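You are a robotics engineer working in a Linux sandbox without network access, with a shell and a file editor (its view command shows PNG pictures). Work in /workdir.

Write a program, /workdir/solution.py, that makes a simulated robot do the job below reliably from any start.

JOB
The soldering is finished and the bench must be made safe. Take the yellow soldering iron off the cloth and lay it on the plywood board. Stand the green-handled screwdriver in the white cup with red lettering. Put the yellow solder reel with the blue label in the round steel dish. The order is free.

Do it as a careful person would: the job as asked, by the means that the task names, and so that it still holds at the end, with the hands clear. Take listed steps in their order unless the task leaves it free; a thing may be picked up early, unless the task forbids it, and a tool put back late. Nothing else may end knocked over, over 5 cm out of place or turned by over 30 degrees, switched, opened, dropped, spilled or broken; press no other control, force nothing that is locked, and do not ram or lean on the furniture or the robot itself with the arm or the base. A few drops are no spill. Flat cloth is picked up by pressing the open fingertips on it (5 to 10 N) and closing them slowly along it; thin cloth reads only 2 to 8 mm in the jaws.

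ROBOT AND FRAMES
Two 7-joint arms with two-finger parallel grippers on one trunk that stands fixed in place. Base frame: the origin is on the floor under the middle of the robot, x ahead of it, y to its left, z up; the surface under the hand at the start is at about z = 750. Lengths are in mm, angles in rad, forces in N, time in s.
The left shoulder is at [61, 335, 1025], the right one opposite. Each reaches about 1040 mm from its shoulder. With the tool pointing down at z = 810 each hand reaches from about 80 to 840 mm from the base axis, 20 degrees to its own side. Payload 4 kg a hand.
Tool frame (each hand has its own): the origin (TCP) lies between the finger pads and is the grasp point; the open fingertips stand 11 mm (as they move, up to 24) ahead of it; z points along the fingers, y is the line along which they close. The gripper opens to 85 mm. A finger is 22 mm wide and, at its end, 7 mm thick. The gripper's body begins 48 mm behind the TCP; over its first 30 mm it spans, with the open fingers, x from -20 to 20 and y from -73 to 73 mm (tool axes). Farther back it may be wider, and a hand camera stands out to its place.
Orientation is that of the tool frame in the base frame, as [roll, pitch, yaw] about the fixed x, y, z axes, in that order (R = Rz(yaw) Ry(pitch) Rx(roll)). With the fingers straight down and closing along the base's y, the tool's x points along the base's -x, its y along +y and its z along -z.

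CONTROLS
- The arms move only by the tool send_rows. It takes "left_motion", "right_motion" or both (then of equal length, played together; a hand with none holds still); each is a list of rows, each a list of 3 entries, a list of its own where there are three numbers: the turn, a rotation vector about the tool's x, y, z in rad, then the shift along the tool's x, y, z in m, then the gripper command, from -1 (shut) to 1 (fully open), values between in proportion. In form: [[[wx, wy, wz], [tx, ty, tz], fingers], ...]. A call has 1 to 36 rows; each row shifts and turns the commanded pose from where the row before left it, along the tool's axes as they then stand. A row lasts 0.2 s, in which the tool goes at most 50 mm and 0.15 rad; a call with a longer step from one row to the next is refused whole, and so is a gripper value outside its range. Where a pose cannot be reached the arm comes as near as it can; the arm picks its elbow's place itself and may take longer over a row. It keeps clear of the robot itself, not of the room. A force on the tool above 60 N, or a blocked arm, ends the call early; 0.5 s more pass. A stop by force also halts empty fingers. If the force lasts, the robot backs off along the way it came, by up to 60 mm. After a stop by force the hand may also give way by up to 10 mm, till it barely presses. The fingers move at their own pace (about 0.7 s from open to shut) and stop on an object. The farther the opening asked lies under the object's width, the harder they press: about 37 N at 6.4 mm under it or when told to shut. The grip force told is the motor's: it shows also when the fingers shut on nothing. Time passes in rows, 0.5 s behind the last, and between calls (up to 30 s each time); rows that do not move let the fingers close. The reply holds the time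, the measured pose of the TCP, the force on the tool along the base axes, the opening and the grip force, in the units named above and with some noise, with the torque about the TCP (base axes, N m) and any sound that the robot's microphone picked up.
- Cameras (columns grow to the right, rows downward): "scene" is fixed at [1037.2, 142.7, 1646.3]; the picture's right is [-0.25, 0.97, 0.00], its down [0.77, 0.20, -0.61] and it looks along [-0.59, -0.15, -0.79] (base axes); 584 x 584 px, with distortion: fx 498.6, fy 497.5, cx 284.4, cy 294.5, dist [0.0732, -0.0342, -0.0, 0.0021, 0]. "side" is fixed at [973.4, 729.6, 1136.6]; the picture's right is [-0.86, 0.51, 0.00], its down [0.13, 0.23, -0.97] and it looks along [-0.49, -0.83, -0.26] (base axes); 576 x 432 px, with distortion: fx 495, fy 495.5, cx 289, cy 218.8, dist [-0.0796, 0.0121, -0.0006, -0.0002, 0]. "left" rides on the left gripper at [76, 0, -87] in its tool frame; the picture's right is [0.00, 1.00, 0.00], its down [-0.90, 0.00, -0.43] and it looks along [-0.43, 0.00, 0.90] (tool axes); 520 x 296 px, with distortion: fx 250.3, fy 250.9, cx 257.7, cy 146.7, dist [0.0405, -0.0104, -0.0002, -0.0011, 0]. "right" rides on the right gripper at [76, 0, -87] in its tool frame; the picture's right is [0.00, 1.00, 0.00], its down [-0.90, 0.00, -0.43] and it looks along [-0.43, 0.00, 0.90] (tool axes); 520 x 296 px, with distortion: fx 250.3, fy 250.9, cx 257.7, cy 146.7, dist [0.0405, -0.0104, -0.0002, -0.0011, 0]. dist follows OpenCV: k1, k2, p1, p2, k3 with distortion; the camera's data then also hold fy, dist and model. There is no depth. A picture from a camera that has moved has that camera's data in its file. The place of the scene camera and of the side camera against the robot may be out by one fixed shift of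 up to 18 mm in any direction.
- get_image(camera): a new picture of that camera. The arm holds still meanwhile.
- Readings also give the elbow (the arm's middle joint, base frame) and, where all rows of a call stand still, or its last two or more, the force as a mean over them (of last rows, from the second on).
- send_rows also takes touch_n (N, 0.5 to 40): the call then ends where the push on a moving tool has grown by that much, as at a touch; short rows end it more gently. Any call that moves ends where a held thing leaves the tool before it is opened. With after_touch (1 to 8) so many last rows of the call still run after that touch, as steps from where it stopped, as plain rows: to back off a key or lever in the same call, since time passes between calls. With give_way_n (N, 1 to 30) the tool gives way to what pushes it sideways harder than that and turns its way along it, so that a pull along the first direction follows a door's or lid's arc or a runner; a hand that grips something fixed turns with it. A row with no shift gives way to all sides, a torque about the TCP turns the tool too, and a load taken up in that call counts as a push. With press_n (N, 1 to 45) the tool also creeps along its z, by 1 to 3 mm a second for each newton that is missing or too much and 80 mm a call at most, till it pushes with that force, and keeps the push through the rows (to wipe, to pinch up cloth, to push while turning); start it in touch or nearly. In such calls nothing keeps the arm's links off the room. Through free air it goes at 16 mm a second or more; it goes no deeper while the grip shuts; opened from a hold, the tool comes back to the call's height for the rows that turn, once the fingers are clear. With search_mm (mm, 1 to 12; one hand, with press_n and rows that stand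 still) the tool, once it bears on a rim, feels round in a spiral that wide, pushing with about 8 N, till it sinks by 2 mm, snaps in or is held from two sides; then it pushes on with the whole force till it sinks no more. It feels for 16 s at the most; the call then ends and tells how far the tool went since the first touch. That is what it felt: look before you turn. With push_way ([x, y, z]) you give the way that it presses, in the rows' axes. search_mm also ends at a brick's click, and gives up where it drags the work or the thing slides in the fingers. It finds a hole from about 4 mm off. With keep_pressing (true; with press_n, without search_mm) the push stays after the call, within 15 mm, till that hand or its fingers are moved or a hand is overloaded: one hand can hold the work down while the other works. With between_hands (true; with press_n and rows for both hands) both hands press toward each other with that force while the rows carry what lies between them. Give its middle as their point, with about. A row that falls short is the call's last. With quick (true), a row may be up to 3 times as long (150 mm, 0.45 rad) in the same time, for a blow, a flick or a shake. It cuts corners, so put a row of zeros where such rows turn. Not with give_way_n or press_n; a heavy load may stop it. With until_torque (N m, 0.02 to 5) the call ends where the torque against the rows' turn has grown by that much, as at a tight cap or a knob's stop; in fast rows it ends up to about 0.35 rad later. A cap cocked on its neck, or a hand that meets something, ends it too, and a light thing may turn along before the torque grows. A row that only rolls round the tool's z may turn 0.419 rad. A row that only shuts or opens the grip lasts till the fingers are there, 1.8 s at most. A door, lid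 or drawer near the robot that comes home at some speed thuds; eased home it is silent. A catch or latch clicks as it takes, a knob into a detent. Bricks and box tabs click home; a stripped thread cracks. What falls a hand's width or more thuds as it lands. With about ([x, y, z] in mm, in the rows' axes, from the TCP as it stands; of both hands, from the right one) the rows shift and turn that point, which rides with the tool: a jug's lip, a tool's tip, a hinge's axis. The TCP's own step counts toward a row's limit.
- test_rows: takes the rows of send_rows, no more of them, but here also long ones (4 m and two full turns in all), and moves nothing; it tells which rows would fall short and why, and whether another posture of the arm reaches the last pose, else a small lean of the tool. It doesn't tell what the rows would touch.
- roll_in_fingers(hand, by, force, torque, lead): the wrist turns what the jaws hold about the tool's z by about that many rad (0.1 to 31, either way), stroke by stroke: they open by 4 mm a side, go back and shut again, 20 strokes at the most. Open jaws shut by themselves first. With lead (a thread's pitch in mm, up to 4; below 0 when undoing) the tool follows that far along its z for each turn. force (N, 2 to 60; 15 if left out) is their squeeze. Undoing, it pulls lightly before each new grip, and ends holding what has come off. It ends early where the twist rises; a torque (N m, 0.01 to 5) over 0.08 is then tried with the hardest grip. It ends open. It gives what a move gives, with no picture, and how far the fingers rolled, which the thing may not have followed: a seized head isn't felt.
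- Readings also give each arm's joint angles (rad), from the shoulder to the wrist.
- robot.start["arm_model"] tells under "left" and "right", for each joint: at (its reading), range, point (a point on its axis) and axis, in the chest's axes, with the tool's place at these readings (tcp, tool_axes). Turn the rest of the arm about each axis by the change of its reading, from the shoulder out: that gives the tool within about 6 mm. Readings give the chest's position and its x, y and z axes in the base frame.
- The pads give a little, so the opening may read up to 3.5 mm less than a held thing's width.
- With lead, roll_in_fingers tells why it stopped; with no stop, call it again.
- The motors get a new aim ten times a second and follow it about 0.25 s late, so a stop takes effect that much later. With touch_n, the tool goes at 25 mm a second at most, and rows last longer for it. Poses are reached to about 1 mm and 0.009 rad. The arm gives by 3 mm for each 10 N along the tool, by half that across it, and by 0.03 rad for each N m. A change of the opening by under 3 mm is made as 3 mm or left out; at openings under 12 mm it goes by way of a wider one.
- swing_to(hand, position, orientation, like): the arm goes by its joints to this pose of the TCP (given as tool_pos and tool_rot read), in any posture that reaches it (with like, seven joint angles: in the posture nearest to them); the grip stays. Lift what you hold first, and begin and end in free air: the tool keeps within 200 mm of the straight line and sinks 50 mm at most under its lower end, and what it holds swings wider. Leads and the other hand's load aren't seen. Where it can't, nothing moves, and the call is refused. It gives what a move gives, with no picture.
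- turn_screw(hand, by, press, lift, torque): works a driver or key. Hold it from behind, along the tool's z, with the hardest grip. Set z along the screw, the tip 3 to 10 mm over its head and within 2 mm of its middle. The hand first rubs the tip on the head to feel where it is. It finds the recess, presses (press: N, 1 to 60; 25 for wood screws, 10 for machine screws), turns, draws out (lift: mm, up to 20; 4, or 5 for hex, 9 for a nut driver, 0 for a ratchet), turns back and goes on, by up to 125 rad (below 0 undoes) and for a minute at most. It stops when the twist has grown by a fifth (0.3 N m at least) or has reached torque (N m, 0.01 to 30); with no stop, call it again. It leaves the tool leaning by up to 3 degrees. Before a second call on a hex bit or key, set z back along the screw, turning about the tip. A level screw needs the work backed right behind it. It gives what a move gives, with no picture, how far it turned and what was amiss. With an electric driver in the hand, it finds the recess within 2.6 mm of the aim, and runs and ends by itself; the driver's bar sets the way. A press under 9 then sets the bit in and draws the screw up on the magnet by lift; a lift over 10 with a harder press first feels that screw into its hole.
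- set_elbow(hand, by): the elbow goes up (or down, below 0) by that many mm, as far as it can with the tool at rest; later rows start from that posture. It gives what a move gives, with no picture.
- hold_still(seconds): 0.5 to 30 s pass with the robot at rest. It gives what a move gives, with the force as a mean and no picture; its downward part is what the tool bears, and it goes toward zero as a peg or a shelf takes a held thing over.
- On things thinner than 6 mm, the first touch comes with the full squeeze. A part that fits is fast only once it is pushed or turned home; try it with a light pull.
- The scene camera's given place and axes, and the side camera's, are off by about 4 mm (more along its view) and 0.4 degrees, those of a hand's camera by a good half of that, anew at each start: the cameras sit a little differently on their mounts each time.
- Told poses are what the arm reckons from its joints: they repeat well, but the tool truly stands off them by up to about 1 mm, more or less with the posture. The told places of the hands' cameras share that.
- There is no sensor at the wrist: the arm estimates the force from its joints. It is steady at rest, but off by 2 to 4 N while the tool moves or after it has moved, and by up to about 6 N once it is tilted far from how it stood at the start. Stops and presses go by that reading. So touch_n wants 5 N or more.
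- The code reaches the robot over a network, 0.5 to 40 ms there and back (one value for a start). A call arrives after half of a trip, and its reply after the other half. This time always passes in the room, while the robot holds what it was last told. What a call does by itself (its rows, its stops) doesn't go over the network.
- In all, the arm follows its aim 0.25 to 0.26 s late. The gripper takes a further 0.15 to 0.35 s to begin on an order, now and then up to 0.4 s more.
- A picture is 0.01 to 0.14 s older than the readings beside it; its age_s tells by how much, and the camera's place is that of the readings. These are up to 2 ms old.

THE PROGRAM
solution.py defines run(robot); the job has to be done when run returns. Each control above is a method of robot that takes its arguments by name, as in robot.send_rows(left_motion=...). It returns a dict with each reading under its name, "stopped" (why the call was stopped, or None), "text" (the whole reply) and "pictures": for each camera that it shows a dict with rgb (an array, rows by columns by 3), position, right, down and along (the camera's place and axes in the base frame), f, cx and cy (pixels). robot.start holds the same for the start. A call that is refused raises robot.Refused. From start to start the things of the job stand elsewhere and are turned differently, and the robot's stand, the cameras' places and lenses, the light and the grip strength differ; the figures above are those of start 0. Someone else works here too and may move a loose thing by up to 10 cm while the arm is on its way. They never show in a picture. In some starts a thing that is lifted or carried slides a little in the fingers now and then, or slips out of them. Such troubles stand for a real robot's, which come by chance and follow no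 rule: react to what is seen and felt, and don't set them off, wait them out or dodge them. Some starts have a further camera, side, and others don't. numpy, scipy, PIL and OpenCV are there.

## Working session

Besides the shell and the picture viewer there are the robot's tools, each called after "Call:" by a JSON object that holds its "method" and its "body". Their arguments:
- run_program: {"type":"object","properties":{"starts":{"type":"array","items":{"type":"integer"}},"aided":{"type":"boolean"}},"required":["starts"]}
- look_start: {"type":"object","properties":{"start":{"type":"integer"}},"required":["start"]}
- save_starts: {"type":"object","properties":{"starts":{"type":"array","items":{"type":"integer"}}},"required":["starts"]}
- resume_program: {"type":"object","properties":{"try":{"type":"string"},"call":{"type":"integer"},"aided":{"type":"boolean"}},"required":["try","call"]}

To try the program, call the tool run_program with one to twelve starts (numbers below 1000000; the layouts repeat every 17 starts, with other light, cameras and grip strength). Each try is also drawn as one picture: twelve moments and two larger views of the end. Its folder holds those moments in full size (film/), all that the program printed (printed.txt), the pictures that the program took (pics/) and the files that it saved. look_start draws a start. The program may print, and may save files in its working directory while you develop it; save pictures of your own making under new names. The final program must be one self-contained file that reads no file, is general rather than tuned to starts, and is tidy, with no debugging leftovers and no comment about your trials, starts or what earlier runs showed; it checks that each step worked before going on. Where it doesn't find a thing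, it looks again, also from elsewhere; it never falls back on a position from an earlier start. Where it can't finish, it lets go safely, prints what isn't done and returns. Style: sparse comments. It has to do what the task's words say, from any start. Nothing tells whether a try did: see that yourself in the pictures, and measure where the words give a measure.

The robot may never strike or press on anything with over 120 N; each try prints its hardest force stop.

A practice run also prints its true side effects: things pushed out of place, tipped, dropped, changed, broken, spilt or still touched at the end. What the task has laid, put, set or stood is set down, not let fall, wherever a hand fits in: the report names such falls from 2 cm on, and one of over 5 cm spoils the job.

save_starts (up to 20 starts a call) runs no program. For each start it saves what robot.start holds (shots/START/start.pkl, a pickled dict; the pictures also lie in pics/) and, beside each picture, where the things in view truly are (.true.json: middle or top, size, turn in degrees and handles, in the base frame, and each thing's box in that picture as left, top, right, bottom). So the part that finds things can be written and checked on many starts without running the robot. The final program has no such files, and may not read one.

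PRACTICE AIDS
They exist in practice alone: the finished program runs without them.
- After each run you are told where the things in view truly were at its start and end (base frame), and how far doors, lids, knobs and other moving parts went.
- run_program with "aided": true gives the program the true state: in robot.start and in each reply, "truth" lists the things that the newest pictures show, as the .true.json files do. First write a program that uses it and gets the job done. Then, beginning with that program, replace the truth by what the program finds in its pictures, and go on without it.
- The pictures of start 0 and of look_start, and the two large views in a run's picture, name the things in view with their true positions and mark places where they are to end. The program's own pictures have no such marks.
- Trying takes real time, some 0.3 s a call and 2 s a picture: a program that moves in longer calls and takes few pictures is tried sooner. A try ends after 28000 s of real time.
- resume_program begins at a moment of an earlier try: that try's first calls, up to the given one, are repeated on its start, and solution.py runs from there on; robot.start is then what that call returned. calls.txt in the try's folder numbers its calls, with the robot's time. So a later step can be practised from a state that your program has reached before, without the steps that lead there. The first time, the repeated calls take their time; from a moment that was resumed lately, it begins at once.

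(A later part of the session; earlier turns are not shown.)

```bash
cd /workdir && cat src/d_job.py
```

```text
# ---------------------------------------------------------------- the bench

BULK = {"cup": (50, TABLE + 107), "reel": (28, TABLE + 28), "dish": (34, TABLE + 15)}
BOARD_HALF, BOARD_HEIGHT = np.array([133.0, 54.0]), 18.0
SWEEP = patch((330, 560, 790), (-450, -150, 150, 450))

Held = namedtuple("Held", "name in_hand taken_at")


class Places(dict):
    def __missing__(self, name):
        raise Trouble(f"it is not known where the {name} is")


def least(options):
    """The (cost, choice) pair with the least cost."""
    return min(options, key=lambda option: option[0], default=(np.inf, None))


def choose(options):
    cost, choice = least(options)
    if not np.isfinite(cost):
        raise Trouble("no arm has a clear way to it")
    return choice


def placed_balls(pose, balls):
    balls = np.array(balls, float)
    return np.c_[pose.place(balls[:, :3]), balls[:, 3]]


class Bench:
    """Finds things, picks them up and sets them down, with one arm at a time."""

    def __init__(self, robot):
        self.robot = robot
        self.arms = [Arm(robot, "left"), Arm(robot, "right")]
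        self.known = Places()
        self.overview = []
        self.held = None
        self.handled = False

    def obstacles(self, *ignored):
        return [(*found.pos[:2], *BULK[name]) for name, found in self.known.items()
                if name in BULK and name not in ignored]

    def level(self, name, point):
        """The height at which a thing shows if it lies at a point."""
        board = self.known.get("board")
        if board and name != "board" and (np.abs(board.frame.inverse().place(point)[:2]) < BOARD_HALF).all():
            return SHAPES[name].z + BOARD_HEIGHT
        return SHAPES[name].z

    def use(self, arm):
        if arm is not self.arm:
            self.arm.park()
        self.arm = arm

    def park(self):
        for arm in sorted(self.arms, key=lambda arm: arm is not self.arm):
            arm.park()
            arm.open()

    def survey(self):
        self.park()
        scene = View(self.robot.get_image(camera="scene")["pictures"]["scene"])
        self.overview = [scene] + [arm.view() for arm in self.arms]

    def look_at(self, point, distance, yaws=angles(12)):
        """A picture of a point from a pose that is easy to take, with the camera toward one of the yaws."""
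        options = []
        for arm in self.arms:
            inward = np.cross(UP, unit((arm.shoulder - point) * [1, 1, 0]))
            for yaw, lean in patch(yaws, (0.0, 0.25, 0.5, 0.75)):
                rot = turn(inward, lean) @ down(yaw)
                pose = Pose(point - rot @ (CAMERA + distance * SIGHT), rot)
                if pose.pos[2] > OVER_ALL + 20:
                    options.append((arm.effort(pose, self.obstacles(), 85) + 3 * lean + 0.3 * (arm is not self.arm)
                                    + 0.1 * pose.angle_to(arm.pose), (arm, pose)))
        arm, pose = choose(options)
        self.use(arm)
        arm.open()
        arm.travel(pose, self.obstacles())
        return arm.view()

    def inspect(self, name, guess):
        """Goes to look closely, with a long thing lying across the picture; gives it (or None) and the picture."""
        is_long = name in ("board", "iron")
        for _ in range(3):
            across = guess.yaw + np.pi / 2 + patch((0, np.pi), (-0.3, 0, 0.3)).sum(1)
            view = self.look_at(guess.pos, 350 if name == "board" else 260, across if is_long else angles(12))
            z = self.level(name, guess.pos)
            found = recognise(view, name, guess.pos, z=z, leniency=0.2)
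            if found is None:
                break
            askew = is_long and abs(np.sin(found.yaw - guess.yaw)) > 0.7
            if apart(found.pos, guess.pos) < 60 and z == self.level(name, found.pos) and not askew:
                return (found if found.score > SHAPES[name].sure else None), view
            guess = found
        return None, view

    def guesses(self, name):
        """Places worth a close look: where it last was, what the overview suggests, then all over the bench."""
        if name in self.known:
            yield self.known.pop(name)
        else:
            yield from likely(name, self.overview)[:2]
        self.survey()
        yield from likely(name, self.overview)[:4]
        for spot in SWEEP:
            yield from likely(name, [self.look_at(np.r_[spot, TABLE], 380)], 0.4)[:1]

    def locate(self, name):
        for guess in self.guesses(name):
            try:
                found, _ = self.inspect(name, guess)
            except Trouble:
                continue
            if found:
                self.known[name] = found
                return found
        raise Trouble(f"the {name} was not found")

    def sight(self, view, name, leniency=0.1):
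        """Finds a thing again in a picture; tells how far it has got from where it was last seen."""
        before = self.known[name]
        found = recognise(view, name, before.pos, 120, before.pos[2], leniency)
        if found is None:
            raise Trouble(f"the {name} is no longer in sight")
        self.known[name] = found
        return apart(found.pos, before.pos) + 40 * abs(wrap(found.yaw - before.yaw))

    def confirm(self, name, tolerance):
        if self.sight(self.arm.view(), name) > tolerance:
            raise Trouble(f"the {name} has moved")
        return self.known[name]

    def confirm_between_fingers(self, name):
        found, (colour, places, enough) = self.known[name], SHAPES[name].marks[0]
        if self.arm.view().share(colour, found.pos[:2] + places @ found.frame.rot[:2, :2].T, found.pos[2]) < enough / 2:
            raise Trouble(f"the {name} is not between the fingers")

    def grasp_effort(self, arm, frame, grasp, opening):
        others = [body for body in self.obstacles() if apart(body, frame.pos) > 12]
        return max(arm.effort((frame @ grasp).back(back), others, opening) for back in (0, 50, 110))

    def approach(self, arm, name, grasp, opening):
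        """Brings the open hand to just short of a grasp, following the thing by sight; gives the grasp's pose."""
        self.use(arm)
        arm.travel((self.known[name].frame @ grasp).back(110), self.obstacles())
        arm.fingers(opening)
        arm.creep((self.confirm(name, 25).frame @ grasp).back(45))
        pose = self.confirm(name, 12).frame @ grasp
        arm.creep(pose.back(32))
        return pose

    def shut(self, name, widths, balls):
        """Closes the fingers on a thing, given as balls in its own frame; gives the hand's pose in that frame."""
        arm = self.arm
        arm.fingers(0)
        if not widths[0] < arm.width < widths[1]:
            raise Trouble(f"the fingers missed the {name}")
        in_hand = arm.pose.inverse() @ self.known.pop(name).frame
        self.hold(Held(name, in_hand.moved(-Y * in_hand.pos[1]), arm.pose), balls)
        return self.held.in_hand.inverse()

    def hold(self, held, balls):
        self.held, self.handled = held, True
        self.arm.load = placed_balls(held.in_hand, balls)

    def lower(self, pose, above, below, settle=False):
        """Sets the load down; it has to bear within the given distances from the pose."""
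        arm = self.arm
        if not arm.feel(pose.moved(-UP * below), above + below):
            raise Trouble("nothing took the load")
        if settle and arm.pose.pos[2] > pose.pos[2] + 8:
            arm.press(9)
        if arm.pose.pos[2] > pose.pos[2] + above:
            raise Trouble("the load came down on something")

    def note_parting(self):
        if self.held:
            name, frame = self.held.name, self.arm.pose @ self.held.in_hand
            yaw = np.arctan2(frame.rot[1, 0], frame.rot[0, 0]) if isinstance(SHAPES[name], Oblong) else 0.0
            self.known[name] = Found(np.r_[frame.pos[:2], self.level(name, frame.pos)], yaw, 0.0, 0.0)
        self.held = self.arm.load = None

    def release(self, slack):
        arm = self.arm
        self.note_parting()
        if slack:
            arm.fingers(min(arm.width + slack, 85))
        arm.follow(between(arm.pose, arm.pose.back(30), 8.0) + between(arm.pose.back(30), arm.pose.back(100), 20.0))

    def back_off(self):
        """After trouble: puts a load back where it came from and gets the hand clear."""
        arm = self.arm
        if arm.load is not None:
            try:
                arm.travel(self.held.taken_at.moved(UP * 80), self.obstacles(), TABLE + 25)
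                arm.feel(self.held.taken_at.moved(-UP * 10), 30)
            except (Trouble, self.robot.Refused):
                if arm.load is not None:
                    arm.feel(arm.pose.moved(UP * (TABLE - arm.pose.pos[2])), 15)
        self.note_parting()
        if arm.pose.pos[2] < OVER_ALL or arm.opening == 0:
            self.release(10 if arm.opening == 0 else 0)


# ---------------------------------------------------------------- the iron

IRON_MIDDLE = np.array([39.0, 18.0, 0.0])
IRON_BALLS = [(x, 0, 0, 12) for x in range(-60, 151, 30)]


def iron_grasps():
    """Across the front of the handle, leaning about its axis as far as reach demands."""
    for lean, yaw in patch(np.radians(np.arange(-40, 41, 2)), (0, np.pi)):
        grasp = Pose(19 * X, turn(X, lean) @ down(yaw)).back(tips_ahead(22) - 7)
        yield 5 * abs(lean) + (1.0 if yaw == 0 else 0.0), grasp


def on_board(bench, iron_yaw):
    """The iron's frame when it lies along the middle of the board, turned as little as may be."""
    board = bench.known["board"]
    spin = turn(UP, iron_yaw + wrap(2 * (board.yaw - iron_yaw)) / 2)
    return Pose(np.r_[board.pos[:2], bench.level("iron", board.pos)] - spin @ IRON_MIDDLE, spin)


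def lay_iron(bench):
    bench.locate("board")
    iron = bench.locate("iron")
    arm, grasp = choose((cost + bench.grasp_effort(arm, iron.frame, grasp, 42), (arm, grasp))
                        for arm in bench.arms for cost, grasp in iron_grasps())
    pose = bench.approach(arm, "iron", grasp, 42)
    if not arm.feel(pose.back(-16), 34):
        raise Trouble("the fingers did not come down beside the handle")
    bench.confirm_between_fingers("iron")
    # Narrower fingers reach deeper when the hand leans, so it presses again before it shuts.
    arm.press(10)
    arm.fingers(27)
    arm.press(10)
    grasp = bench.shut("iron", (17, 27), IRON_BALLS)
    arm.follow(between(arm.pose, arm.pose.back(12).moved(UP * 12), 5.0))
    # It comes over the board sideways, high enough for an end that droops, and only then moves along it.
    frame = on_board(bench, iron.yaw)
    over, along = (frame @ grasp).moved(UP * 42), frame.rot[:, 0]
    arm.glide(arm.pose.back((over.pos[2] - arm.pose.pos[2]) / -arm.pose.rot[2, 2]), 10.0)
    arm.travel(over.moved(along * np.clip(along @ (arm.pose.pos - over.pos), -90, 90)), bench.obstacles(), TABLE + 35)
    try:
        bench.sight(arm.view(), "board")
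    except Trouble as trouble:
        print(trouble)
    pose = on_board(bench, iron.yaw) @ grasp
    arm.travel(pose.moved(UP * 42), bench.obstacles(), TABLE + 35)
    bench.lower(pose, 14, 22, settle=True)
    bench.release(10)


def iron_is_on_board(bench):
    board, view = bench.inspect("board", bench.known["board"])
    iron = board and recognise(view, "iron", board.pos, z=bench.level("iron", board.pos), leniency=0.1)
    if not iron:
        return False
    bench.known.update(board=board, iron=iron)
    ends = (board.frame.inverse() @ iron.frame).place([-54 * X, 153 * X])
    return bool((np.abs(ends[:, :2]) < BOARD_HALF - [0, 12]).all())


# ---------------------------------------------------------------- the reel

DISH_FLOOR = 5.0
REEL_BALLS = [(0, 0, -13, 15), (0, 0, 0, 26)]


def reel_grasp(lean):
    """From above, with the fingertips high enough on the reel to clear the rim of the dish."""
    return Pose(UP * (11 * abs(lean) - 14), turn(Y, lean) @ down(0)).back(tips_ahead(51))


def spun(grasp):
    return [Pose(np.zeros(3), turn(UP, yaw)) @ grasp for yaw in angles(24)]


def short_of(pose, distance, height):
    """Where a held reel leaves the dish in the camera's sight."""
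    return pose.moved(UP * height - distance * unit(pose.rot[:, 0] * [1, 1, 0]))


def in_dish(bench):
    return Pose(np.r_[bench.known["dish"].pos[:2], SHAPES["reel"].z + DISH_FLOOR], np.eye(3))


def reel_set_down(bench, arm, grasp, coming_from):
    """The easiest pose in which to set the reel into the dish, with its cost."""
    others = bench.obstacles("dish", "reel")
    return least((max(arm.effort(pose, others, 66), arm.effort(short_of(pose, 70, 35), others, 52))
                  + 0.15 * pose.angle_to(coming_from), pose) for pose in (in_dish(bench) @ way for way in spun(grasp)))


def reel_pick(bench, arm, lean):
    """The easiest grasp with this lean from which the arm also gets to the dish, with its cost."""
    cost, grasp = least((bench.grasp_effort(arm, bench.known["reel"].frame, grasp, 76) + 0.1 * grasp.angle_to(arm.pose),
                         grasp) for grasp in spun(reel_grasp(lean)))
    cost += reel_set_down(bench, arm, grasp, grasp)[0] + 3 * abs(lean) + 2 * max(lean, 0) + 0.3 * (arm is not bench.arm)
    return cost, (arm, grasp)


def put_reel(bench):
    if "dish" not in bench.known:
        bench.locate("dish")
    bench.locate("reel")
    arm, grasp = choose(reel_pick(bench, arm, lean) for arm in bench.arms for lean in np.arange(-3, 4) * 0.17)
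    arm.creep(bench.approach(arm, "reel", grasp, 76))
    bench.confirm("reel", 8)
    grasp = bench.shut("reel", (42, 56), REEL_BALLS)
    arm.glide(arm.pose.moved(UP * 35), 8.0)
    for _ in range(4):
        pose = choose([reel_set_down(bench, arm, grasp, arm.pose)])
        arm.travel(short_of(pose, 70, 35), bench.obstacles(), TABLE + 25)
        view = arm.view()
        guess = bench.known.pop("dish")
        dish = recognise(view, "dish", guess.pos, leniency=0.15)
        if dish is None:
            raise Trouble("the dish is no longer in sight")
        bench.known["dish"] = dish
        if apart(dish.pos, guess.pos) > 20:
            continue
        arm.glide(short_of(pose.moved(dish.pos - guess.pos), 48, 28))
        # Dish and reel are measured in one picture, so that the camera's own error drops out.
        view, top = arm.view(), (arm.pose @ bench.held.in_hand).pos
        again = recognise(view, "dish", dish.pos, 30, leniency=0.15)
        reel = recognise(view, "reel", top, 25, top[2], leniency=0.25)
        if again and reel and apart(again.pos, dish.pos) < 5:
            pose = Pose(np.r_[(arm.pose.pos + again.pos - reel.pos)[:2], pose.pos[2]], pose.rot)
            arm.glide(pose.moved(UP * 20), 10.0)
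            bench.lower(pose, 6, 10)
            bench.release(12)
            return
    raise Trouble("the reel could not be lined up with the dish")


def reel_is_in_dish(bench):
    """The reel covers the place where the dish was last seen, and no empty dish stands near."""
    dish = bench.known.get("dish")
    if dish is None or apart(dish.pos, bench.known["reel"].pos) > 60:
        return False
    reel, view = bench.inspect("reel", dish)
    empty = recognise(view, "dish", dish.pos)
    if empty:
        bench.known["dish"] = empty
    return bool(reel) and not empty and apart(reel.pos, dish.pos) < 7


# ---------------------------------------------------------------- the screwdriver

CAP, PINCH, BLADE = -33.0 * X, -13.0 * X, 79.0 * X
COLLAR_EDGES = [(25, 6.0, -1), (35, 4.5, 1), (41, 2.8, -1)]
SCREWDRIVER_BALLS = [(x, 0, 0, 8) for x in (-25, 0, 25, 50, 75)]
CUP_FLOOR = TABLE + 3
GRASP_TILT, STAND_LEAN = np.radians(30), np.radians(12)


def tilted_grasp():
    """Near the cap, with the fingers pointing toward the blade, so that they can follow it into the cup."""
    rot = turn(Y, -GRASP_TILT) @ down(0)
    return Pose(CAP + 16 * X - 7 * UP - rot @ [-11, 0, tips_ahead(15)], rot)


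def upright_grasps():
    return [Pose(UP * (11 * abs(lean) - 7), turn(Y, lean) @ down(yaw)).back(tips_ahead(15))
            for lean, yaw in patch((-0.3, 0.0, 0.3), (0, np.pi))]


def standing(cup, yaw):
    """The screwdriver's frame when it stands in the cup, leaning away from yaw with its cap close to the wall."""
    rot = turn(UP, yaw) @ turn(Y, np.pi / 2 - STAND_LEAN)
    return Pose(np.r_[cup.pos[:2], CUP_FLOOR] - 10 * heading(yaw) - rot @ BLADE, rot)


def before_cup(pose):
    """Where the camera sees the whole rim, on the way to a pose in the cup."""
    return pose.moved(UP * 130 - 75 * unit(pose.rot[:, 2] * [1, 1, 0]))


def screwdriver_in_hand(view, hand, as_taken):
    """Where the held screwdriver is now: it can droop about the pads and slide along its axis."""
    probes = np.array([(x + step, 0, radius, sign * np.sign(step)) for x, radius, sign in COLLAR_EDGES
                       for step in np.arange(-2.5, 3)])
    slides = np.arange(-10, 20, 0.5)
    fits = []
    for droop in np.radians(np.arange(-12, 50)):
        pivoted = as_taken @ Pose(PINCH, turn(Y, droop)) @ Pose(-PINCH, np.eye(3))
        green = view.colour_at("green", (hand @ pivoted).place(probes[:, :3] + slides[:, None, None] * X))
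        misfit = 1 - 2 * seen_mean(green * probes[:, 3]) + 0.002 * np.abs(slides)
        fits.append((misfit.min(), pivoted @ Pose(slides[misfit.argmin()] * X, np.eye(3))))
    misfit, in_hand = least(fits)
    if misfit > 0.45:
        raise Trouble("the screwdriver has turned too far in the fingers")
    return in_hand


def way_into_cup(bench, arm, grasp):
    """The easiest side from which to stand the screwdriver in the cup, with its cost."""
    options = []
    for yaw in angles(24):
        pose = standing(bench.known["cup"], yaw) @ grasp
        stops = pose, pose.moved(UP * 130), before_cup(pose)
        options.append((max(arm.effort(stop, bench.obstacles("cup"), 24) for stop in stops), yaw))
    return least(options)


def take_screwdriver(bench, arm, grasp):
    pose = bench.approach(arm, "screwdriver", grasp, 36)
    if not arm.feel(pose.back(-10), 22) or (pose.inverse() @ arm.pose).pos[2] < -9:
        raise Trouble("the fingers did not come down beside the handle")
    bench.confirm_between_fingers("screwdriver")
    grasp = bench.shut("screwdriver", (10, 19), SCREWDRIVER_BALLS)
    arm.glide(arm.pose.moved(UP * 35), 8.0)
    return grasp


def turn_screwdriver(bench, awkwardness):
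    """Lays the screwdriver down again close by, so that it is less awkward to take with a tilted hand."""
    lying = bench.known["screwdriver"]
    arm, grasp = choose((bench.grasp_effort(arm, lying.frame, grasp, 36) + 2 * abs(grasp.rot[0, 2]), (arm, grasp))
                        for arm in bench.arms for grasp in upright_grasps())

    def cost(place):
        off_strip = abs(place.pos[0] - 365) > max(75, abs(lying.pos[0] - 365))
        if off_strip or gap(placed_balls(place.frame, SCREWDRIVER_BALLS), bench.obstacles() + [POST]) < 25:
            return np.inf
        return (bench.grasp_effort(arm, place.frame, grasp, 36) + awkwardness(place.frame)
                + 0.1 * abs(wrap(place.yaw - lying.yaw)) + 0.004 * apart(place.pos, lying.pos))

    shifts = [np.zeros(3)] + [70 * heading(yaw) for yaw in angles(6)]
    places = [lying._replace(pos=lying.pos + shift, yaw=yaw) for shift in shifts for yaw in angles(18)]
    pose = choose((cost(place), place) for place in places).frame @ take_screwdriver(bench, arm, grasp)
    arm.travel(pose.moved(UP * 30), bench.obstacles(), TABLE + 25)
    bench.lower(pose, 12, 10)
    bench.release(14)


def tilted_pick(bench):
    """A function that gives the better arm, with its cost, to take the screwdriver from a frame to the cup."""
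    grasp = tilted_grasp()
    costs = {arm: way_into_cup(bench, arm, grasp)[0] for arm in bench.arms}
    return lambda frame: least((bench.grasp_effort(arm, frame, grasp, 36) + cost - min(costs.values()), arm)
                               for arm, cost in costs.items() if np.isfinite(cost))


def stand_screwdriver(bench):
    for may_turn in (True, False):
        bench.locate("cup")
        pick = tilted_pick(bench)
        cost, arm = pick(bench.locate("screwdriver").frame)
        if cost < 1.2 or not may_turn:
            break
        turn_screwdriver(bench, lambda frame: pick(frame)[0])
    arm = choose([(cost, arm)])
    as_taken = take_screwdriver(bench, arm, tilted_grasp()).inverse()

    def in_cup():
        return standing(bench.known["cup"], yaw) @ bench.held.in_hand.inverse()

    def still_lined_up():
        view, before = arm.view(), in_cup()
        bench.hold(bench.held._replace(in_hand=screwdriver_in_hand(view, arm.pose, as_taken)), SCREWDRIVER_BALLS)
        return bench.sight(view, "cup", 0.2) < 18 and before.angle_to(in_cup()) < 0.2

    for _ in range(5):
        yaw = choose([way_into_cup(bench, arm, bench.held.in_hand.inverse())])
        arm.travel(before_cup(in_cup()), bench.obstacles(), BULK["cup"][1] + 5)
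        if not still_lined_up():
            continue
        arm.glide(in_cup().moved(UP * 130))
        if not still_lined_up():
            continue
        arm.creep(in_cup().moved(UP * 60))
        if not still_lined_up():
            continue
        arm.creep(in_cup().moved(UP * 30))
        bench.lower(in_cup(), 14, 12)
        bench.release(7)
        return
    raise Trouble("the screwdriver could not be lined up with the cup")


def screwdriver_is_in_cup(bench):
    """Green shows inside the rim, from where the hand is or from one of three sides."""
    point = bench.known["cup"].pos
    if apart(point, bench.known["screwdriver"].pos) > 150:
        return False
    opening = np.concatenate([radius * circle(3 * radius) for radius in range(2, 44, 2)])
    for yaw in (None, *angles(3)):
        view = bench.arm.view() if yaw is None else bench.look_at(point, 260, yaw + np.array([-0.5, 0.0, 0.5]))
        cup = recognise(view, "cup", point, leniency=0.2)
        if cup and view.share("green", cup.pos[:2] + opening, cup.pos[2]) > 0.012:
            return True
    return False


# ---------------------------------------------------------------- the job

STEPS = [
    ("lay the soldering iron on the plywood board", lay_iron, iron_is_on_board),
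    ("put the solder reel in the steel dish", put_reel, reel_is_in_dish),
    ("stand the screwdriver in the cup", stand_screwdriver, screwdriver_is_in_cup),
]


def attempt(bench, action, *args):
    """The action's result; None after trouble, with the hand empty and clear again."""
    try:
        return action(bench, *args)
    except (Trouble, bench.robot.Refused) as trouble:
        print(f"{action.__name__}: {trouble}")
        if action is not Bench.back_off:
            attempt(bench, Bench.back_off)
        return None


def run(robot):
    bench = Bench(robot)
    attempt(bench, Bench.survey)
    attempt(bench, Bench.locate, "cup")
    left_undone = []
    for words, do, is_done in STEPS:
        for _ in range(10):
            bench.handled = False
            attempt(bench, do)
            if bench.handled and attempt(bench, is_done):
                break
        else:
            left_undone.append(words)
    attempt(bench, Bench.park)
    print("Not done: " + "; ".join(left_undone) if left_undone else "All three things are in their places.")
```

```bash
cd /workdir && cat src/b_see.py; cat dev/shim.py; cat dev/lg.sh; cat build.sh
```

```text
# ---------------------------------------------------------------- seeing

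class View:
    """A picture with its camera, and soft maps of the colours that matter."""

    def __init__(self, picture):
        self.eye = np.array(picture["position"], float)
        self.axes = np.array([picture["right"], picture["down"], picture["along"]], float)
        self.focal = np.array([picture["f"], picture.get("fy", picture["f"])])
        self.centre = np.array([picture["cx"], picture["cy"]])
        self.dist = np.array(picture.get("dist", np.zeros(5)), float)
        rgb = cv2.GaussianBlur(np.asarray(picture["rgb"], np.float32), (0, 0), 0.6) + 4
        r, b = np.log(rgb[..., 0] / rgb[..., 1]), np.log(rgb[..., 2] / rgb[..., 1])
        level = rgb.max(axis=2)
        plain = ramp(np.hypot(r - 0.03, b + 0.02), 0.21, 0.12)
        warm = ramp(r, -0.25, -0.12) * ramp(level, 70, 110)
        glare = ramp(rgb[..., 1], 230, 252)
        self.maps = {
            "yellow": ramp(b - 0.5 * np.abs(r), -0.40, -0.58) * ramp(r, 0.45, 0.3) * warm,
            "glossy yellow": ramp(0.35 * glare - b - 1.5 * r, 0.18, 0.45) * warm,
            "blue": ramp(b - r, 0.25, 0.6) * ramp(b, 0.05, 0.2) * ramp(level, 60, 90),
            "green": ramp(r, 0.0, -0.22) * ramp(b, -0.08, -0.25) * ramp(level, 25, 45),
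            "brown": ramp(r + 0.25 * b, 0.14, 0.24) * ramp(r, 0.8, 0.65) * ramp(b, 0.0, -0.1),
            "steel": ramp(b - r, -0.28, -0.15) * ramp(b - r, 0.45, 0.3) * ramp(level, 45, 70),
            "grey": plain * ramp(level, 55, 85),
            "white": plain * ramp(level, 105, 160),
        }
        self.seen = np.ones(level.shape, np.uint8)

    def pixels(self, points):
        q = (np.asarray(points, float) - self.eye) @ self.axes.T
        depth = np.maximum(q[..., 2], 1e-3)
        x, y = np.clip(q[..., 0] / depth, -1.6, 1.6), np.clip(q[..., 1] / depth, -1.6, 1.6)
        k1, k2, p1, p2, k3 = self.dist
        rr = x * x + y * y
        radial = 1 + rr * (k1 + rr * (k2 + rr * k3))
        return np.stack([x * radial + 2 * p1 * x * y + p2 * (rr + 2 * x * x),
                         y * radial + p1 * (rr + 2 * y * y) + 2 * p2 * x * y], -1) * self.focal + self.centre

    def hide(self, points):
        """Ignores the part of the picture that a convex body covers."""
        cv2.fillConvexPoly(self.seen, cv2.convexHull(self.pixels(points).round().astype(np.int32)), 0)

    def colour_at(self, colour, points):
        """The colour map at a 2-d array of points; NaN where they are not seen."""
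        image = np.where(self.seen, self.maps[colour], np.nan).astype(np.float32)
        return cv2.remap(image, self.pixels(points).astype(np.float32), None, cv2.INTER_LINEAR, borderValue=np.nan)

    def sample(self, colour, xy, z):
        return self.colour_at(colour, np.concatenate([xy, np.full(xy.shape[:-1] + (1,), z)], -1))

    def share(self, colour, xy, z):
        return float(seen_mean(self.sample(colour, xy[None], z))[0])


def seen_mean(values, unseen=0.0):
    count = np.isfinite(values).sum(-1)
    return np.where(count, np.nansum(values, -1) / np.maximum(count, 1), unseen)


def circle(count):
    return np.c_[np.cos(angles(count)), np.sin(angles(count))]


def patch(xs, ys):
    return np.array([(x, y) for x in xs for y in ys], float)


class Round:
    """An upright round thing, described on the level of its top."""
    yaws = [0.0]
    sides = [slice(None)]

    def __init__(self, colour, z, radius, foot_radius, height, band, sure, marks=(), in_view=0.35):
        self.colour, self.z, self.band, self.sure, self.marks, self.in_view = colour, z, band, sure, marks, in_view
        self.radius, self.foot_radius, self.height = radius, foot_radius, height
        self.blob, self.fill, self.extent = 2 * radius, 0.08, radius + 45

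    def outline(self, view, centres, yaw, z):
        normals = circle(48)
        shrink = self.height / max(view.eye[2] - z + self.height, self.height + 1)
        foot = ((view.eye[:2] - centres) * shrink)[:, None] + normals * self.foot_radius * (1 - shrink)
        beyond = (foot * normals).sum(-1, keepdims=True) > self.radius
        return centres[:, None] + np.where(beyond, foot, normals * self.radius), normals


class Oblong:
    """A long thing seen from above, with a width at its rear and at its front; its yaw points to the front."""
    sides = [slice(0, 16), slice(16, 32)]
    in_view = 0.35

    def __init__(self, colour, z, length, widths, band, sure, marks=(), ends=(1, -1)):
        self.colour, self.z, self.band, self.sure, self.marks = colour, z, band, sure, marks
        self.blob, self.fill, self.extent = 0.7 * min(widths), 0.3, 1.5 * min(length, 120)
        self.yaws = angles(60)[:60 // len(ends)]
        edge = list(zip(np.linspace(-0.45, 0.45, 16) * length, np.linspace(*widths, 16) / 2))
        across = np.linspace(-0.5, 0.5, 6) * (min(widths) - 2 * band)
        self.points = np.array([(x, s * y) for s in (1, -1) for x, y in edge]
                               + [(s * length / 2, y) for s in ends for y in across])
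        self.normals = np.array([(0, s) for s in (1, -1) for _ in edge] + [(s, 0) for s in ends for _ in across])

    def outline(self, view, centres, yaw, z):
        spin = turn(UP, yaw)[:2, :2]
        return centres[:, None] + self.points @ spin.T, self.normals @ spin.T


# A mark is a colour, the places where it shows on the thing, and the share of them that is enough.
SHAPES = {
    "iron": Oblong("glossy yellow", TABLE + 12, 108, (18, 24.5), band=4, sure=0.6, ends=(1,),
                   marks=[("yellow", patch(range(-40, 41, 20), (-6, 0, 6)), 0.4),
                          ("steel", patch((115, 125, 135), (-6, -2, 2, 6)), 0.35)]),
    "board": Oblong("brown", TABLE + 16, 266, (108, 108), band=8, sure=0.5,
                    marks=[("brown", patch(range(-100, 101, 40), (-30, 0, 30)), 0.7)]),
    "screwdriver": Oblong("green", TABLE + 7, 50, (13.5, 13.5), band=4, sure=0.6,
                          marks=[("green", patch(range(-20, 21, 8), (0,)), 0.8)]),
    "cup": Round("white", TABLE + 105, 47.5, 45, 105, band=5, sure=0.65),
    "dish": Round("grey", TABLE + 14, 32.5, 27, 14, band=4, sure=0.7, in_view=0.75,
                  marks=[("grey", np.r_[20 * circle(8), 10 * circle(4)], 0.8)]),
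    "reel": Round("blue", TABLE + 26, 22.5, 0, 0, band=4, sure=0.55,
                  marks=[("blue", 14 * circle(12), 0.4), ("yellow", 24.5 * circle(24), 0.25)]),
}


def match(shape, view, centres, yaw, z, read):
    """How well the shape's colour fills its outline, and nothing round it, at each of the centres."""
    points, normals = shape.outline(view, centres, yaw, z)
    step = read(shape.colour, points - shape.band * normals) - read(shape.colour, points + shape.band * normals)
    weakest = np.min([seen_mean(step[:, side]) for side in shape.sides], axis=0)
    score = (seen_mean(step) + weakest) / 2 * ramp(np.isfinite(step).mean(-1) - shape.in_view, -0.25, 0)
    for colour, places, enough in shape.marks:
        shown = seen_mean(read(colour, centres[:, None] + places @ turn(UP, yaw)[:2, :2].T), 0.7 * enough)
        score *= 0.4 + 0.6 * ramp(shown, 0, enough)
    return score


def refine(shape, view, centre, yaw, z):
    """Pulls the outline onto the colour's edge; also gives by how much the edge lies farther out."""
    grow = 0.0
    for span in (1.6, 1.1, 0.8):
        points, normals = shape.outline(view, centre[None], yaw, z)
        points = points[0]
        offsets = grow + np.linspace(-span, span, 41) * shape.band
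        profile = view.sample(shape.colour, points[:, None] + offsets[:, None] * normals[:, None], z)
        drop = np.maximum(profile[:, :-4] - profile[:, 4:], 0)
        good = np.isfinite(drop).all(1) & (drop.sum(1) > 1.2)
        if good.sum() < 8:
            break
        sharp = drop[good] ** 3
        edge = sharp @ offsets[2:-2] / sharp.sum(1)
        arm, n = (points - centre)[good], normals[good]
        terms = np.c_[n, (arm[:, 0] * n[:, 1] - arm[:, 1] * n[:, 0]) / 50, np.ones(len(n))]
        weight, prior = np.ones(len(n)), np.diag([0.05, 0.05, 0.05 if len(shape.yaws) > 1 else 1e6, 0.5])
        for _ in range(6):
            step = np.linalg.solve(terms.T * weight @ terms + prior, terms.T * weight @ edge)
            weight = 1 / (1 + ((edge - terms @ step) / (0.2 * shape.band)) ** 2)
        centre, yaw, grow = centre + step[:2], yaw + step[2] / 50, step[3]
    return centre, yaw, grow


def blade_way(view, centre, yaw, z):
    """The screwdriver's yaw toward its blade: a white cap lies behind the green grip, a small green cone ahead."""
    def votes(way):
        ahead = heading(way)[:2]
        return (view.share("green", centre + np.outer(np.arange(36, 41), ahead), z)
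                + 0.7 * view.share("white", centre - np.outer(np.arange(27, 33), ahead), z))
    return max(yaw, yaw + np.pi, key=votes)


def search(view, name, near=None, within=140.0, z=None, count=1):
    """The best fits of a thing in the picture, near a place or anywhere on the bench."""
    shape = SHAPES[name]
    z = shape.z if z is None else z
    middle, half = (BENCH_MIDDLE, BENCH_HALF) if near is None else (np.asarray(near)[:2], np.full(2, within))
    cell = shape.band / 3
    axes = [np.arange(m - h - shape.extent, m + h + shape.extent, cell) for m, h in zip(middle, half)]
    grid = np.stack(np.meshgrid(*axes, indexing="ij"), -1)
    plans = {colour: view.sample(colour, grid, z) for colour in {shape.colour, *(mark[0] for mark in shape.marks)}}

    def read(colour, xy):
        index = np.rint((xy - grid[0, 0]) / cell).astype(int)
        return plans[colour][index[..., 0].clip(0, len(axes[0]) - 1), index[..., 1].clip(0, len(axes[1]) - 1)]

    density = cv2.blur(np.nan_to_num(plans[shape.colour]), (int(shape.blob / cell),) * 2)
    centres = grid[::2, ::2][(density[::2, ::2] > shape.fill) & (np.abs(grid[::2, ::2] - middle) <= half).all(-1)]
    if not len(centres):
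        return []
    scores = np.array([match(shape, view, centres, yaw, z, read) for yaw in shape.yaws])
    rank = scores.max(0) - (0 if near is None else 3e-4 * np.linalg.norm(centres - middle, axis=1))
    fits = []
    while len(fits) < count and rank.max() > 0.1:
        j = rank.argmax()
        centre, yaw, grow = refine(shape, view, centres[j], shape.yaws[scores[:, j].argmax()], z)
        if name == "screwdriver":
            yaw = blade_way(view, centre, yaw, z)
        fits.append(Found(np.r_[centre, z], wrap(yaw), float(scores[:, j].max()), float(grow)))
        rank[np.linalg.norm(centres - centres[j], axis=1) < 60] = 0
    return fits


def recognise(view, name, near, within=140.0, z=None, leniency=0.0):
    """The thing, if a close picture shows it beyond doubt; else None."""
    shape = SHAPES[name]
    for fit in search(view, name, near, within, z):
        if fit.score > shape.sure - leniency and abs(fit.grow) < 0.8 * shape.band:
            return fit
    return None


def likely(name, views, least_score=0.2):
    """Where distant pictures suggest the thing is, the places they agree on first."""
    fits = [fit for view in views for fit in search(view, name, count=3) if fit.score > least_score]

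    def support(fit):
        return sum(other.score ** 2 for other in fits if apart(fit.pos, other.pos) < 50), fit.score

    guesses = []
    for fit in sorted(fits, key=support, reverse=True):
        if all(apart(fit.pos, guess.pos) > 60 for guess in guesses):
            guesses.append(fit)
    return guesses




# ---- development logging
import time as _time, pickle as _pickle, traceback as _tb
np.set_printoptions(precision=1, suppress=True, linewidth=220)
_log = open("log.txt", "w"); _state = {"clock": 0, "n": 0, "views": []}
def _say(*a): print(f"{_state['clock']:6.1f}", *a, file=_log, flush=True)
class _Robot:
    def __init__(s, r): s.r = r; s.start = r.start; s.Refused = r.Refused
    def __getattr__(s, name):
        def call(**kw):
            _state["n"] += 1
            rep = getattr(s.r, name)(**kw)
            _state["clock"] = rep.get("clock", _state["clock"])
            if name == "get_image":
                _state["pic"] = (_state["n"], kw["camera"], rep["pictures"][kw["camera"]], rep.get("truth"))
                tr = {t["name"]: t for t in rep.get("truth") or []}
                now = {k: f"{k.split()[-1]}{[int(c) for c in tr[k]['centre']]}@{tr[k]['yaw']:.0f}t{tr[k]['tilt']}" for k in ('soldering iron','plywood work board','green screwdriver','white tool cup','solder reel','steel parts dish') if k in tr}
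                ch = [v for k, v in now.items() if _state.get(k) != v]; _state.update(now)
                if ch: _say(f"#{_state['n']} TRUE", *ch)
            else:
                h = kw.get("hand") or ("left" if "left_motion" in kw else "right")
                _say(f"#{_state['n']}", name, h, len(kw.get(h + "_motion", [])), {k: v for k, v in kw.items() if k in ("touch_n", "press_n", "by")} or "", np.array(rep[h + "_tool_pos"]), "F", np.array(rep[h + "_ft_force"]), "w", rep[h + "_width"], "q", " ".join(f"{q:.2f}" for q in rep[h + "_joint angles"]), (rep["stopped"] or "")[:90])
            return rep
        return call
_view = Arm.view
def _v(self):
    v = _view(self); v.tag = _state["n"]
    _state["views"].append(dict(n=_state["n"], side=self.side, pic=_state["pic"][2], truth=_state["pic"][3], pos=self.pose.pos, rot=self.pose.rot, width=self.width, asks=[]))
    v.rec = _state["views"][-1]
    return v
Arm.view = _v
_search = search
def search(view, name, near=None, within=140.0, z=None, count=1):
    t = _time.process_time(); out = _search(view, name, near, within, z, count)
    if hasattr(view, "rec"): view.rec["asks"].append((name, None if near is None else np.array(near), within, z, [tuple(f) for f in out]))
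    _say("   see", getattr(view, "tag", "fixed"), name, *[f"{f.pos[:2]}@{np.degrees(f.yaw):.0f} s{f.score:.2f} g{f.grow:.1f}" for f in out], f"({_time.process_time()-t:.1f}s)")
    return out
_sih = screwdriver_in_hand
def screwdriver_in_hand(view, hand, as_taken):
    out = _sih(view, hand, as_taken)
    tr = [t for t in _state["pic"][3] or [] if t["name"] == "green screwdriver"]
    _say("   inhand", view.tag, f"droop {np.degrees(as_taken.angle_to(out)):.0f}", out.place(23 * X), tr and hand.inverse().place(tr[0]["centre"]))
    return out
_attempt = attempt
def attempt(bench, action, *args):
    _say("==", action.__name__, *args); out = _attempt(bench, action, *args); _say("== ->", action.__name__, out if isinstance(out, bool) else ""); return out
_print = print
def print(*a, **k):
    if "file" not in k: _say("PRINT", *a)
    _print(*a, **k)
_run = run
def run(robot):
    try: _run(_Robot(robot))
    except Exception: _say(_tb.format_exc()); raise
    finally:
        for v in _state["views"]: v["pic"] = dict(v["pic"])
        _pickle.dump(_state["views"], open("views.pkl", "wb"))
#!/bin/sh
# lg.sh RUN from to
sed -n "$2,$3p" /workdir/runs/$1/log.txt | sed 's/ q [-0-9. ]*//; s/send_rows //; s/the force on the tool changed by as much.*/TOUCH/; s/ ([0-9.]*s)//; s/{.touch_n.: \([0-9]*\)}/t\1/; s/\[ */[/g; s/  */ /g' | cut -c1-${4:-170}
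#!/bin/sh
cd /workdir
cat src/*.py > solution.py
[ "$1" = final ] || cat dev/shim.py >> solution.py
python3 -m py_compile solution.py
```

```bash
cd /workdir && ls runs | tail -12; grep -n -i "force\|PRINT\|== " runs/014_start13/log.txt | sed 's/ q [-0-9. ]*//' | grep -v "changed by as much" | cut -c1-220; cat runs/014_start13/printed.txt
```

```text
011_start8
011_start9
012_start7
013_start7
014_start12
014_start13
014_start14
014_start15
014_start16
014_start5
014_start7
014_start8
1:   0.0 == survey
5:  15.5 == -> survey 
6:  15.5 == locate cup
12:  20.4 == -> locate 
13:  20.4 == lay_iron
20:  35.9 #11 send_rows right 2  [ 671.1 -572.7 1038.8] F [-5.8  5.1  4.6] w 84.7stopped in row 2 (right hand): the force on the tool passed its limit at 61 N (the reading
49:  86.8 == -> lay_iron 
50:  86.8 == iron_is_on_board
56:  91.9 == -> iron_is_on_board True
57:  91.9 == put_reel
92: 138.2 == -> put_reel 
93: 138.2 == reel_is_in_dish
99: 140.7 == -> reel_is_in_dish True
100: 140.7 == stand_screwdriver
157: 228.3 == -> stand_screwdriver 
158: 228.3 == screwdriver_is_in_cup
161: 228.3 == -> screwdriver_is_in_cup True
162: 228.3 == park
166: 234.7 == -> park 
167: 234.7 PRINT All three things are in their places.
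All three things are in their places.
```

```bash
cd /workdir && dev/lg.sh 014_start15 1 75
```

```text
 0.0 == survey
 11.8 #1 swing_to left 0 [330.1 480. 1109.9] F [0.8 -0.3 -3.4] w 85.2
 22.7 #2 swing_to right 0 [330. -480. 1109.7] F [-2.3 -2.4 1.4] w 85.2
 22.7 #3 TRUE iron[854, 65, 762]@90t1 board[694, -20, 761]@90t7 screwdriver[455, -15, 756]@-164t9 cup[427, -279, 803]@139t0 reel[463, 101, 763]@14t0 dish[308, 208, 757]@-
 22.7 == -> survey 
 22.7 == locate cup
 22.7 see fixed cup [428.3 -276.2]@0 s0.57 g-2.4 [796.4 388.4]@0 s0.50 g-0.3 [847.9 328.7]@0 s0.36 g-0.4
 22.7 see 4 cup [245. 601.2]@0 s0.41 g0.3 [320.2 605.9]@0 s0.38 g0.4 [166.7 594.2]@-0 s0.34 g-0.3
 22.7 see 5 cup [429.1 -279.5]@0 s0.51 g-2.6 [237.8 -79.1]@0 s0.35 g-1.9 [600.1 -571.2]@0 s0.34 g0.1
 26.1 #6 right 9 [428.3 -252.3 1023.7] F [0.4 -2.4 -0.7] w 85.2
 26.1 see 7 cup [428.7 -281.5]@0 s0.98 g0.5
 26.1 == -> locate 
 26.1 == lay_iron
 26.1 see fixed board [695.2 -17.7]@90 s0.59 g-1.3 [335.6 426.3]@90 s0.49 g-2.9 [336.3 521.7]@89 s0.46 g-3.2
 26.1 see 4 board [309.4 554.2]@90 s0.54 g-3.9 [405. -37.]@88 s0.53 g-0.3 [308.5 430.3]@90 s0.46 g-3.7
 26.1 see 5 board [469.2 -377.4]@90 s0.36 g0.3 [391.3 -11.7]@12 s0.34 g2.7 [468.5 -451.2]@89 s0.33 g0.0
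 34.7 #8 swing_to right 0 [330. -480.1 1110.2] F [-0.2 -0.8 1.6] w 85.2
 37.6 #9 left 12 [303.1 552.1 1021.6] F [0.2 -2. -0.1] w 85.2
 37.6 see 10 board [454.3 454.2]@40 s0.43 g-1.2
 40.1 #11 left 9 [449.7 457.5 1022.4] F [-1.3 0.2 0.5] w 85.2
 40.1 see 12 board [320.6 426.4]@90 s0.45 g-4.4
 42.2 #13 left 6 [315.1 428.5 1021.9] F [0.6 -0.5 -3. ] w 85.2
 42.2 see 14 board [313.9 426.6]@90 s0.42 g-5.0
 43.6 #15 left 3 [329.2 427.7 1022.3] F [-1.5 -0.8 -4.3] w 85.2
 43.6 see 16 board [315.1 427.1]@90 s0.44 g-5.0
 49.5 #17 swing_to left 0 [329.5 480.1 1110.3] F [1.6 -2.9 -4.4] w 85.2
 49.5 see fixed board [695.4 -17.3]@90 s0.60 g-1.4 [335.8 426. ]@89 s0.50 g-2.6 [336.4 521.9]@89 s0.45 g-3.0
 49.5 see 19 board [406.7 -36.1]@89 s0.55 g-0.7 [309.8 551.4]@90 s0.52 g-4.1 [308.7 430.6]@89 s0.45 g-3.8
 49.5 see 20 board [464.6 -383.5]@93 s0.37 g-0.1 [496.3 74.9]@37 s0.37 g-1.5 [564. -585.5]@89 s0.35 g-4.1
 57.5 #21 left 12 [304.7 549. 1021. ] F [0.8 -2.8 -2.5] w 85.2
 57.5 see 22 board [433.6 448.9]@37 s0.41 g-2.1
 60.3 #23 left 10 [429. 452.5 1021.9] F [-0.7 -1.2 -3.8] w 85.2
 60.3 see 24 board [319.8 425.5]@90 s0.44 g-4.4
 62.1 #25 left 5 [313.3 427.2 1022.1] F [1. -1.1 -3.2] w 85.2
 62.1 see 26 board [314. 426.5]@90 s0.43 g-5.0
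 63.5 #27 left 3 [330.9 427.6 1022.3] F [-0.5 -1. -3.1] w 85.2
 63.5 see 28 board [315.1 426.9]@90 s0.44 g-5.0
 67.5 #29 left 15 [634.6 15.6 1012.4] F [-0.5 -3.1 -1.3] w 85.2
 67.5 see 30 board [693. -17.]@90 s0.69 g0.6
 67.5 see fixed iron [870.6 17.1]@90 s0.85 g-0.1 [926.9 -12.4]@169 s0.33 g-4.8 [987.9 -21.9]@-8 s0.32 g-3.7
 67.5 see 19 iron [443.4 146.2]@152 s0.11 g0.1
 67.5 see 20 iron
 73.5 #31 left 7 [775.9 53.2 899.1] F [1.1 -1.1 -1. ] w 85.2
 73.5 see 32 iron [870.3 27.7]@91 s0.94 g0.3
 77.7 #33 left 16 [810.7 45.5 874.1] F [0.7 -1.9 -1.7] w 85.2
 79.0 #34 left 1 [810.5 45.4 874. ] F [0.6 -2. -1.8] w 42.4
 79.0 see 35 iron [872.5 30.4]@91 s0.89 g1.1
 82.7 #36 left 14 t8 [842.5 48.4 816.9] F [1.7 -1. -0.9] w 42.4
 82.7 see 37 iron [872. 33.5]@91 s0.94 g1.1
 84.2 #38 left 3 t8 [849.1 51.7 806. ] F [1. -1. 2.2] w 42.4
 87.8 #39 left 27 t6 [861.5 52.5 786.2] F [0.9 -1.8 0.9] w 42.4stopped in row 15 (left hand): TOUCH
 89.9 #41 left 8 {'press_n': 10} [862.5 52.4 786.6] F [-2.1 0.8 9.9] w 42.8
 91.2 #42 left 1 [857.7 52. 784.9] F [-13.5 4. 11.9] w 28.8
 93.3 #43 left 8 {'press_n': 10} [857.4 52. 785. ] F [-8. 1.6 7.1] w 28.0
 94.4 #44 left 1 [860.2 51.2 784. ] F [0. -0.5 2.5] w 21.6
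 96.0 #45 left 5 [854.9 52.5 804.4] F [1.3 -1.5 -1.6] w 21.6
 97.5 #46 left 5 [834.5 52.4 843.8] F [-0.1 -3.1 -1.9] w 21.6
 99.8 #47 left 9 [698.7 52.7 844. ] F [0.8 -1.1 -2. ] w 21.6
 99.8 #48 TRUE iron[693, 67, 822]@90t1
 99.8 see 48 board [673.7 67.3]@91 s0.47 g-3.8
 101.0 #49 left 3 [680.5 45.9 843.9] F [0.4 -2.7 -2.9] w 21.6
 106.1 #50 left 32 t6 [680.2 45.9 799.2] F [-0.1 -0.9 0.2] w 21.6stopped in row 23 (left hand): TOUCH
 107.4 #51 left 1 [680.2 46. 799.1] F [0.2 -0.7 -0.5] w 31.6
 109.5 #52 left 8 [632.9 45.7 887. ] F [1.9 -2.7 -1.1] w 31.6
 109.5 == -> lay_iron 
 109.5 == iron_is_on_board
 110.8 #53 left 1 [633.1 45.5 887. ] F [2.2 -3.5 -0.5] w 85.2
 114.6 #54 left 16 [610.1 93.8 1013.3] F [2.9 -2.6 -2.7] w 85.2
 114.6 #55 TRUE iron[673, 59, 775]@92t7
 114.6 see 55 board [693.3 -16.1]@90 s0.59 g0.6
 116.6 #56 left 5 [632.6 15.8 1011.6] F [-1.2 -0.3 -2.1] w 85.2
 116.6 see 57 board [692.8 -16.7]@90 s0.61 g0.7
 116.6 see 57 iron [690.8 22.2]@92 s0.88 g0.8
 116.6 == -> iron_is_on_board False
 116.6 == lay_iron
```

```bash
cd /workdir && sed -n 1,32p runs/014_start13/log.txt | cut -c1-420; ls runs/014_start13 runs/014_start13/pics | head -40
```

```text
   0.0 == survey
   5.1 #1 swing_to left 0  [ 329.5  479.9 1109.8] F [-0.5  2.   0.3] w 85.1 q -0.10 -0.02 0.40 1.68 0.01 1.49 -1.07 
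  15.5 #2 swing_to right 0  [ 330.1 -480.  1110.3] F [-1.4 -0.2  0.2] w 85.1 q -0.26 -0.02 0.24 1.67 0.01 1.49 -1.07 
  15.5 #3 TRUE iron[804, 165, 762]@90t1 board[644, 80, 761]@90t7 screwdriver[255, 131, 756]@124t2 cup[259, -21, 803]@-117t0 reel[448, 517, 763]@168t0 dish[291, 307, 757]@-24t0
  15.5 == -> survey 
  15.5 == locate cup
  15.5    see fixed cup [259.3 -18.6]@0 s0.66 g-3.2 [782.6 449. ]@0 s0.39 g0.9 [810.  514.7]@-0 s0.36 g-1.4 (0.3s)
  15.5    see 4 cup [659.8 483.9]@-0 s0.29 g1.0 [692. 428.]@-0 s0.26 g0.0 [548.9 430.5]@0 s0.21 g0.3 (0.2s)
  15.5    see 5 cup [ 484.5 -538.1]@0 s0.43 g-0.3 [ 586.4 -518.2]@0 s0.28 g2.2 [ 543.3 -562.9]@-0 s0.23 g0.9 (0.2s)
  20.4 #6 send_rows left 16  [ 239.5  -31.1 1023. ] F [-0.9  1.4  1.2] w 85.1 q 0.71 0.29 -0.52 1.63 0.15 1.25 -1.78 
  20.4    see 7 cup [256.2 -17.2]@-0 s0.96 g0.5 (0.0s)
  20.4 == -> locate 
  20.4 == lay_iron
  20.4    see fixed board [640.8  81.1]@90 s0.56 g-0.0 [645.3 -17.7]@90 s0.46 g-4.3 [645.1 156.3]@90 s0.43 g-4.3 (2.1s)
  20.4    see 4 board [427.8 571.5]@36 s0.44 g-2.1 [275.  596.6]@146 s0.36 g1.7 [353.2 572.6]@103 s0.35 g-2.2 (0.9s)
  20.4    see 5 board [ 671.1 -599. ]@89 s0.62 g-0.9 [ 423.4 -278.8]@90 s0.45 g0.7 [ 421.4 -195. ]@90 s0.41 g-1.0 (0.9s)
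  28.1 #8 swing_to left 0  [ 329.7  480.5 1110.2] F [0.6 1.2 0.1] w 85.1 q -0.30 -0.01 0.21 1.67 -0.00 1.49 -1.06 
  31.3 #9 send_rows right 12  [ 670.5 -575.5 1032.2] F [-21.3  37.1   7.4] w 81.0 q -0.36 0.96 0.09 0.37 -0.05 1.78 0.05 
  32.0 #10 swing_to right 0  [ 670.6 -575.7 1032.2] F [-21.3  38.6   8.1] w 81.0 q -0.36 0.96 0.09 0.37 -0.05 1.78 0.05 
  35.9 #11 send_rows right 2  [ 671.1 -572.7 1038.8] F [-5.8  5.1  4.6] w 84.7 q -0.41 1.09 -0.96 0.14 0.93 1.97 0.01 stopped in row 2 (right hand): the force on the tool passed its limit at 61 N (the reading
  40.5 #12 swing_to right 0  [ 329.8 -480.1 1110.3] F [ 0.2 -1.6  0.7] w 79.9 q -0.57 -0.01 -0.06 1.66 -0.00 1.49 -1.06 
  44.2 #13 send_rows left 15  [ 634.9   78.6 1020.9] F [-0.8  3.3  0.7] w 85.1 q 0.35 0.85 -0.19 0.64 0.15 1.66 -0.77 
  44.2    see 14 board [641.8  83.4]@90 s0.77 g-0.7 (0.3s)
  44.2    see fixed iron [819.4 123.5]@89 s0.89 g2.0 [816.2  62. ]@86 s0.35 g-0.1 [884.  83.]@-0 s0.29 g-2.9 (1.0s)
  44.2    see 4 iron [826.8 134.8]@-58 s0.33 g-0.6 [910.7  78. ]@174 s0.16 g0.0 [253.2 140.4]@-62 s0.12 g-2.6 (0.7s)
  44.2    see 5 iron [ 689.4 -422.8]@-5 s0.13 g0.5 (0.7s)
  48.9 #15 send_rows left 7  [757.1 128.3 919.4] F [-1.5  2.2  0.1] w 85.1 q 0.22 0.95 -0.18 0.80 0.17 1.16 -0.65 
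  48.9    see 16 iron [820.8 127.4]@90 s0.94 g0.5 (0.4s)
  53.6 #17 send_rows left 18  [794.6 146.6 886.6] F [-0.2  2.2 -0.2] w 85.1 q 0.18 1.16 -0.46 0.47 0.49 1.35 1.18 
  54.9 #18 send_rows left 1  [794.5 146.  887.2] F [-0.1  3.   0.2] w 42.5 q 0.18 1.16 -0.45 0.47 0.49 1.35 1.18 
  54.9    see 19 iron [826.6 127.7]@91 s0.95 g0.8 (0.4s)
  58.7 #20 send_rows left 14 {'touch_n': 8} [813.3 145.7 822.5] F [0.  1.4 1.5] w 42.5 q 0.19 1.29 -0.43 0.39 0.49 1.31 1.19 
runs/014_start13:
calls.txt
film
film.png
log.txt
pics
printed.txt
solution.py
views.pkl

runs/014_start13/pics:
000_left.json
000_left.png
000_right.json
000_right.png
000_scene.json
000_scene.png
000_side.json
000_side.png
005_scene.json
005_scene.png
006_left.json
006_left.png
007_right.json
007_right.png
009_left.json
009_left.png
019_left.json
019_left.png
021_left.json
021_left.png
025_left.json
025_left.png
028_left.json
028_left.png
032_left.json
032_left.png
042_left.json
042_left.png
051_left.json
```

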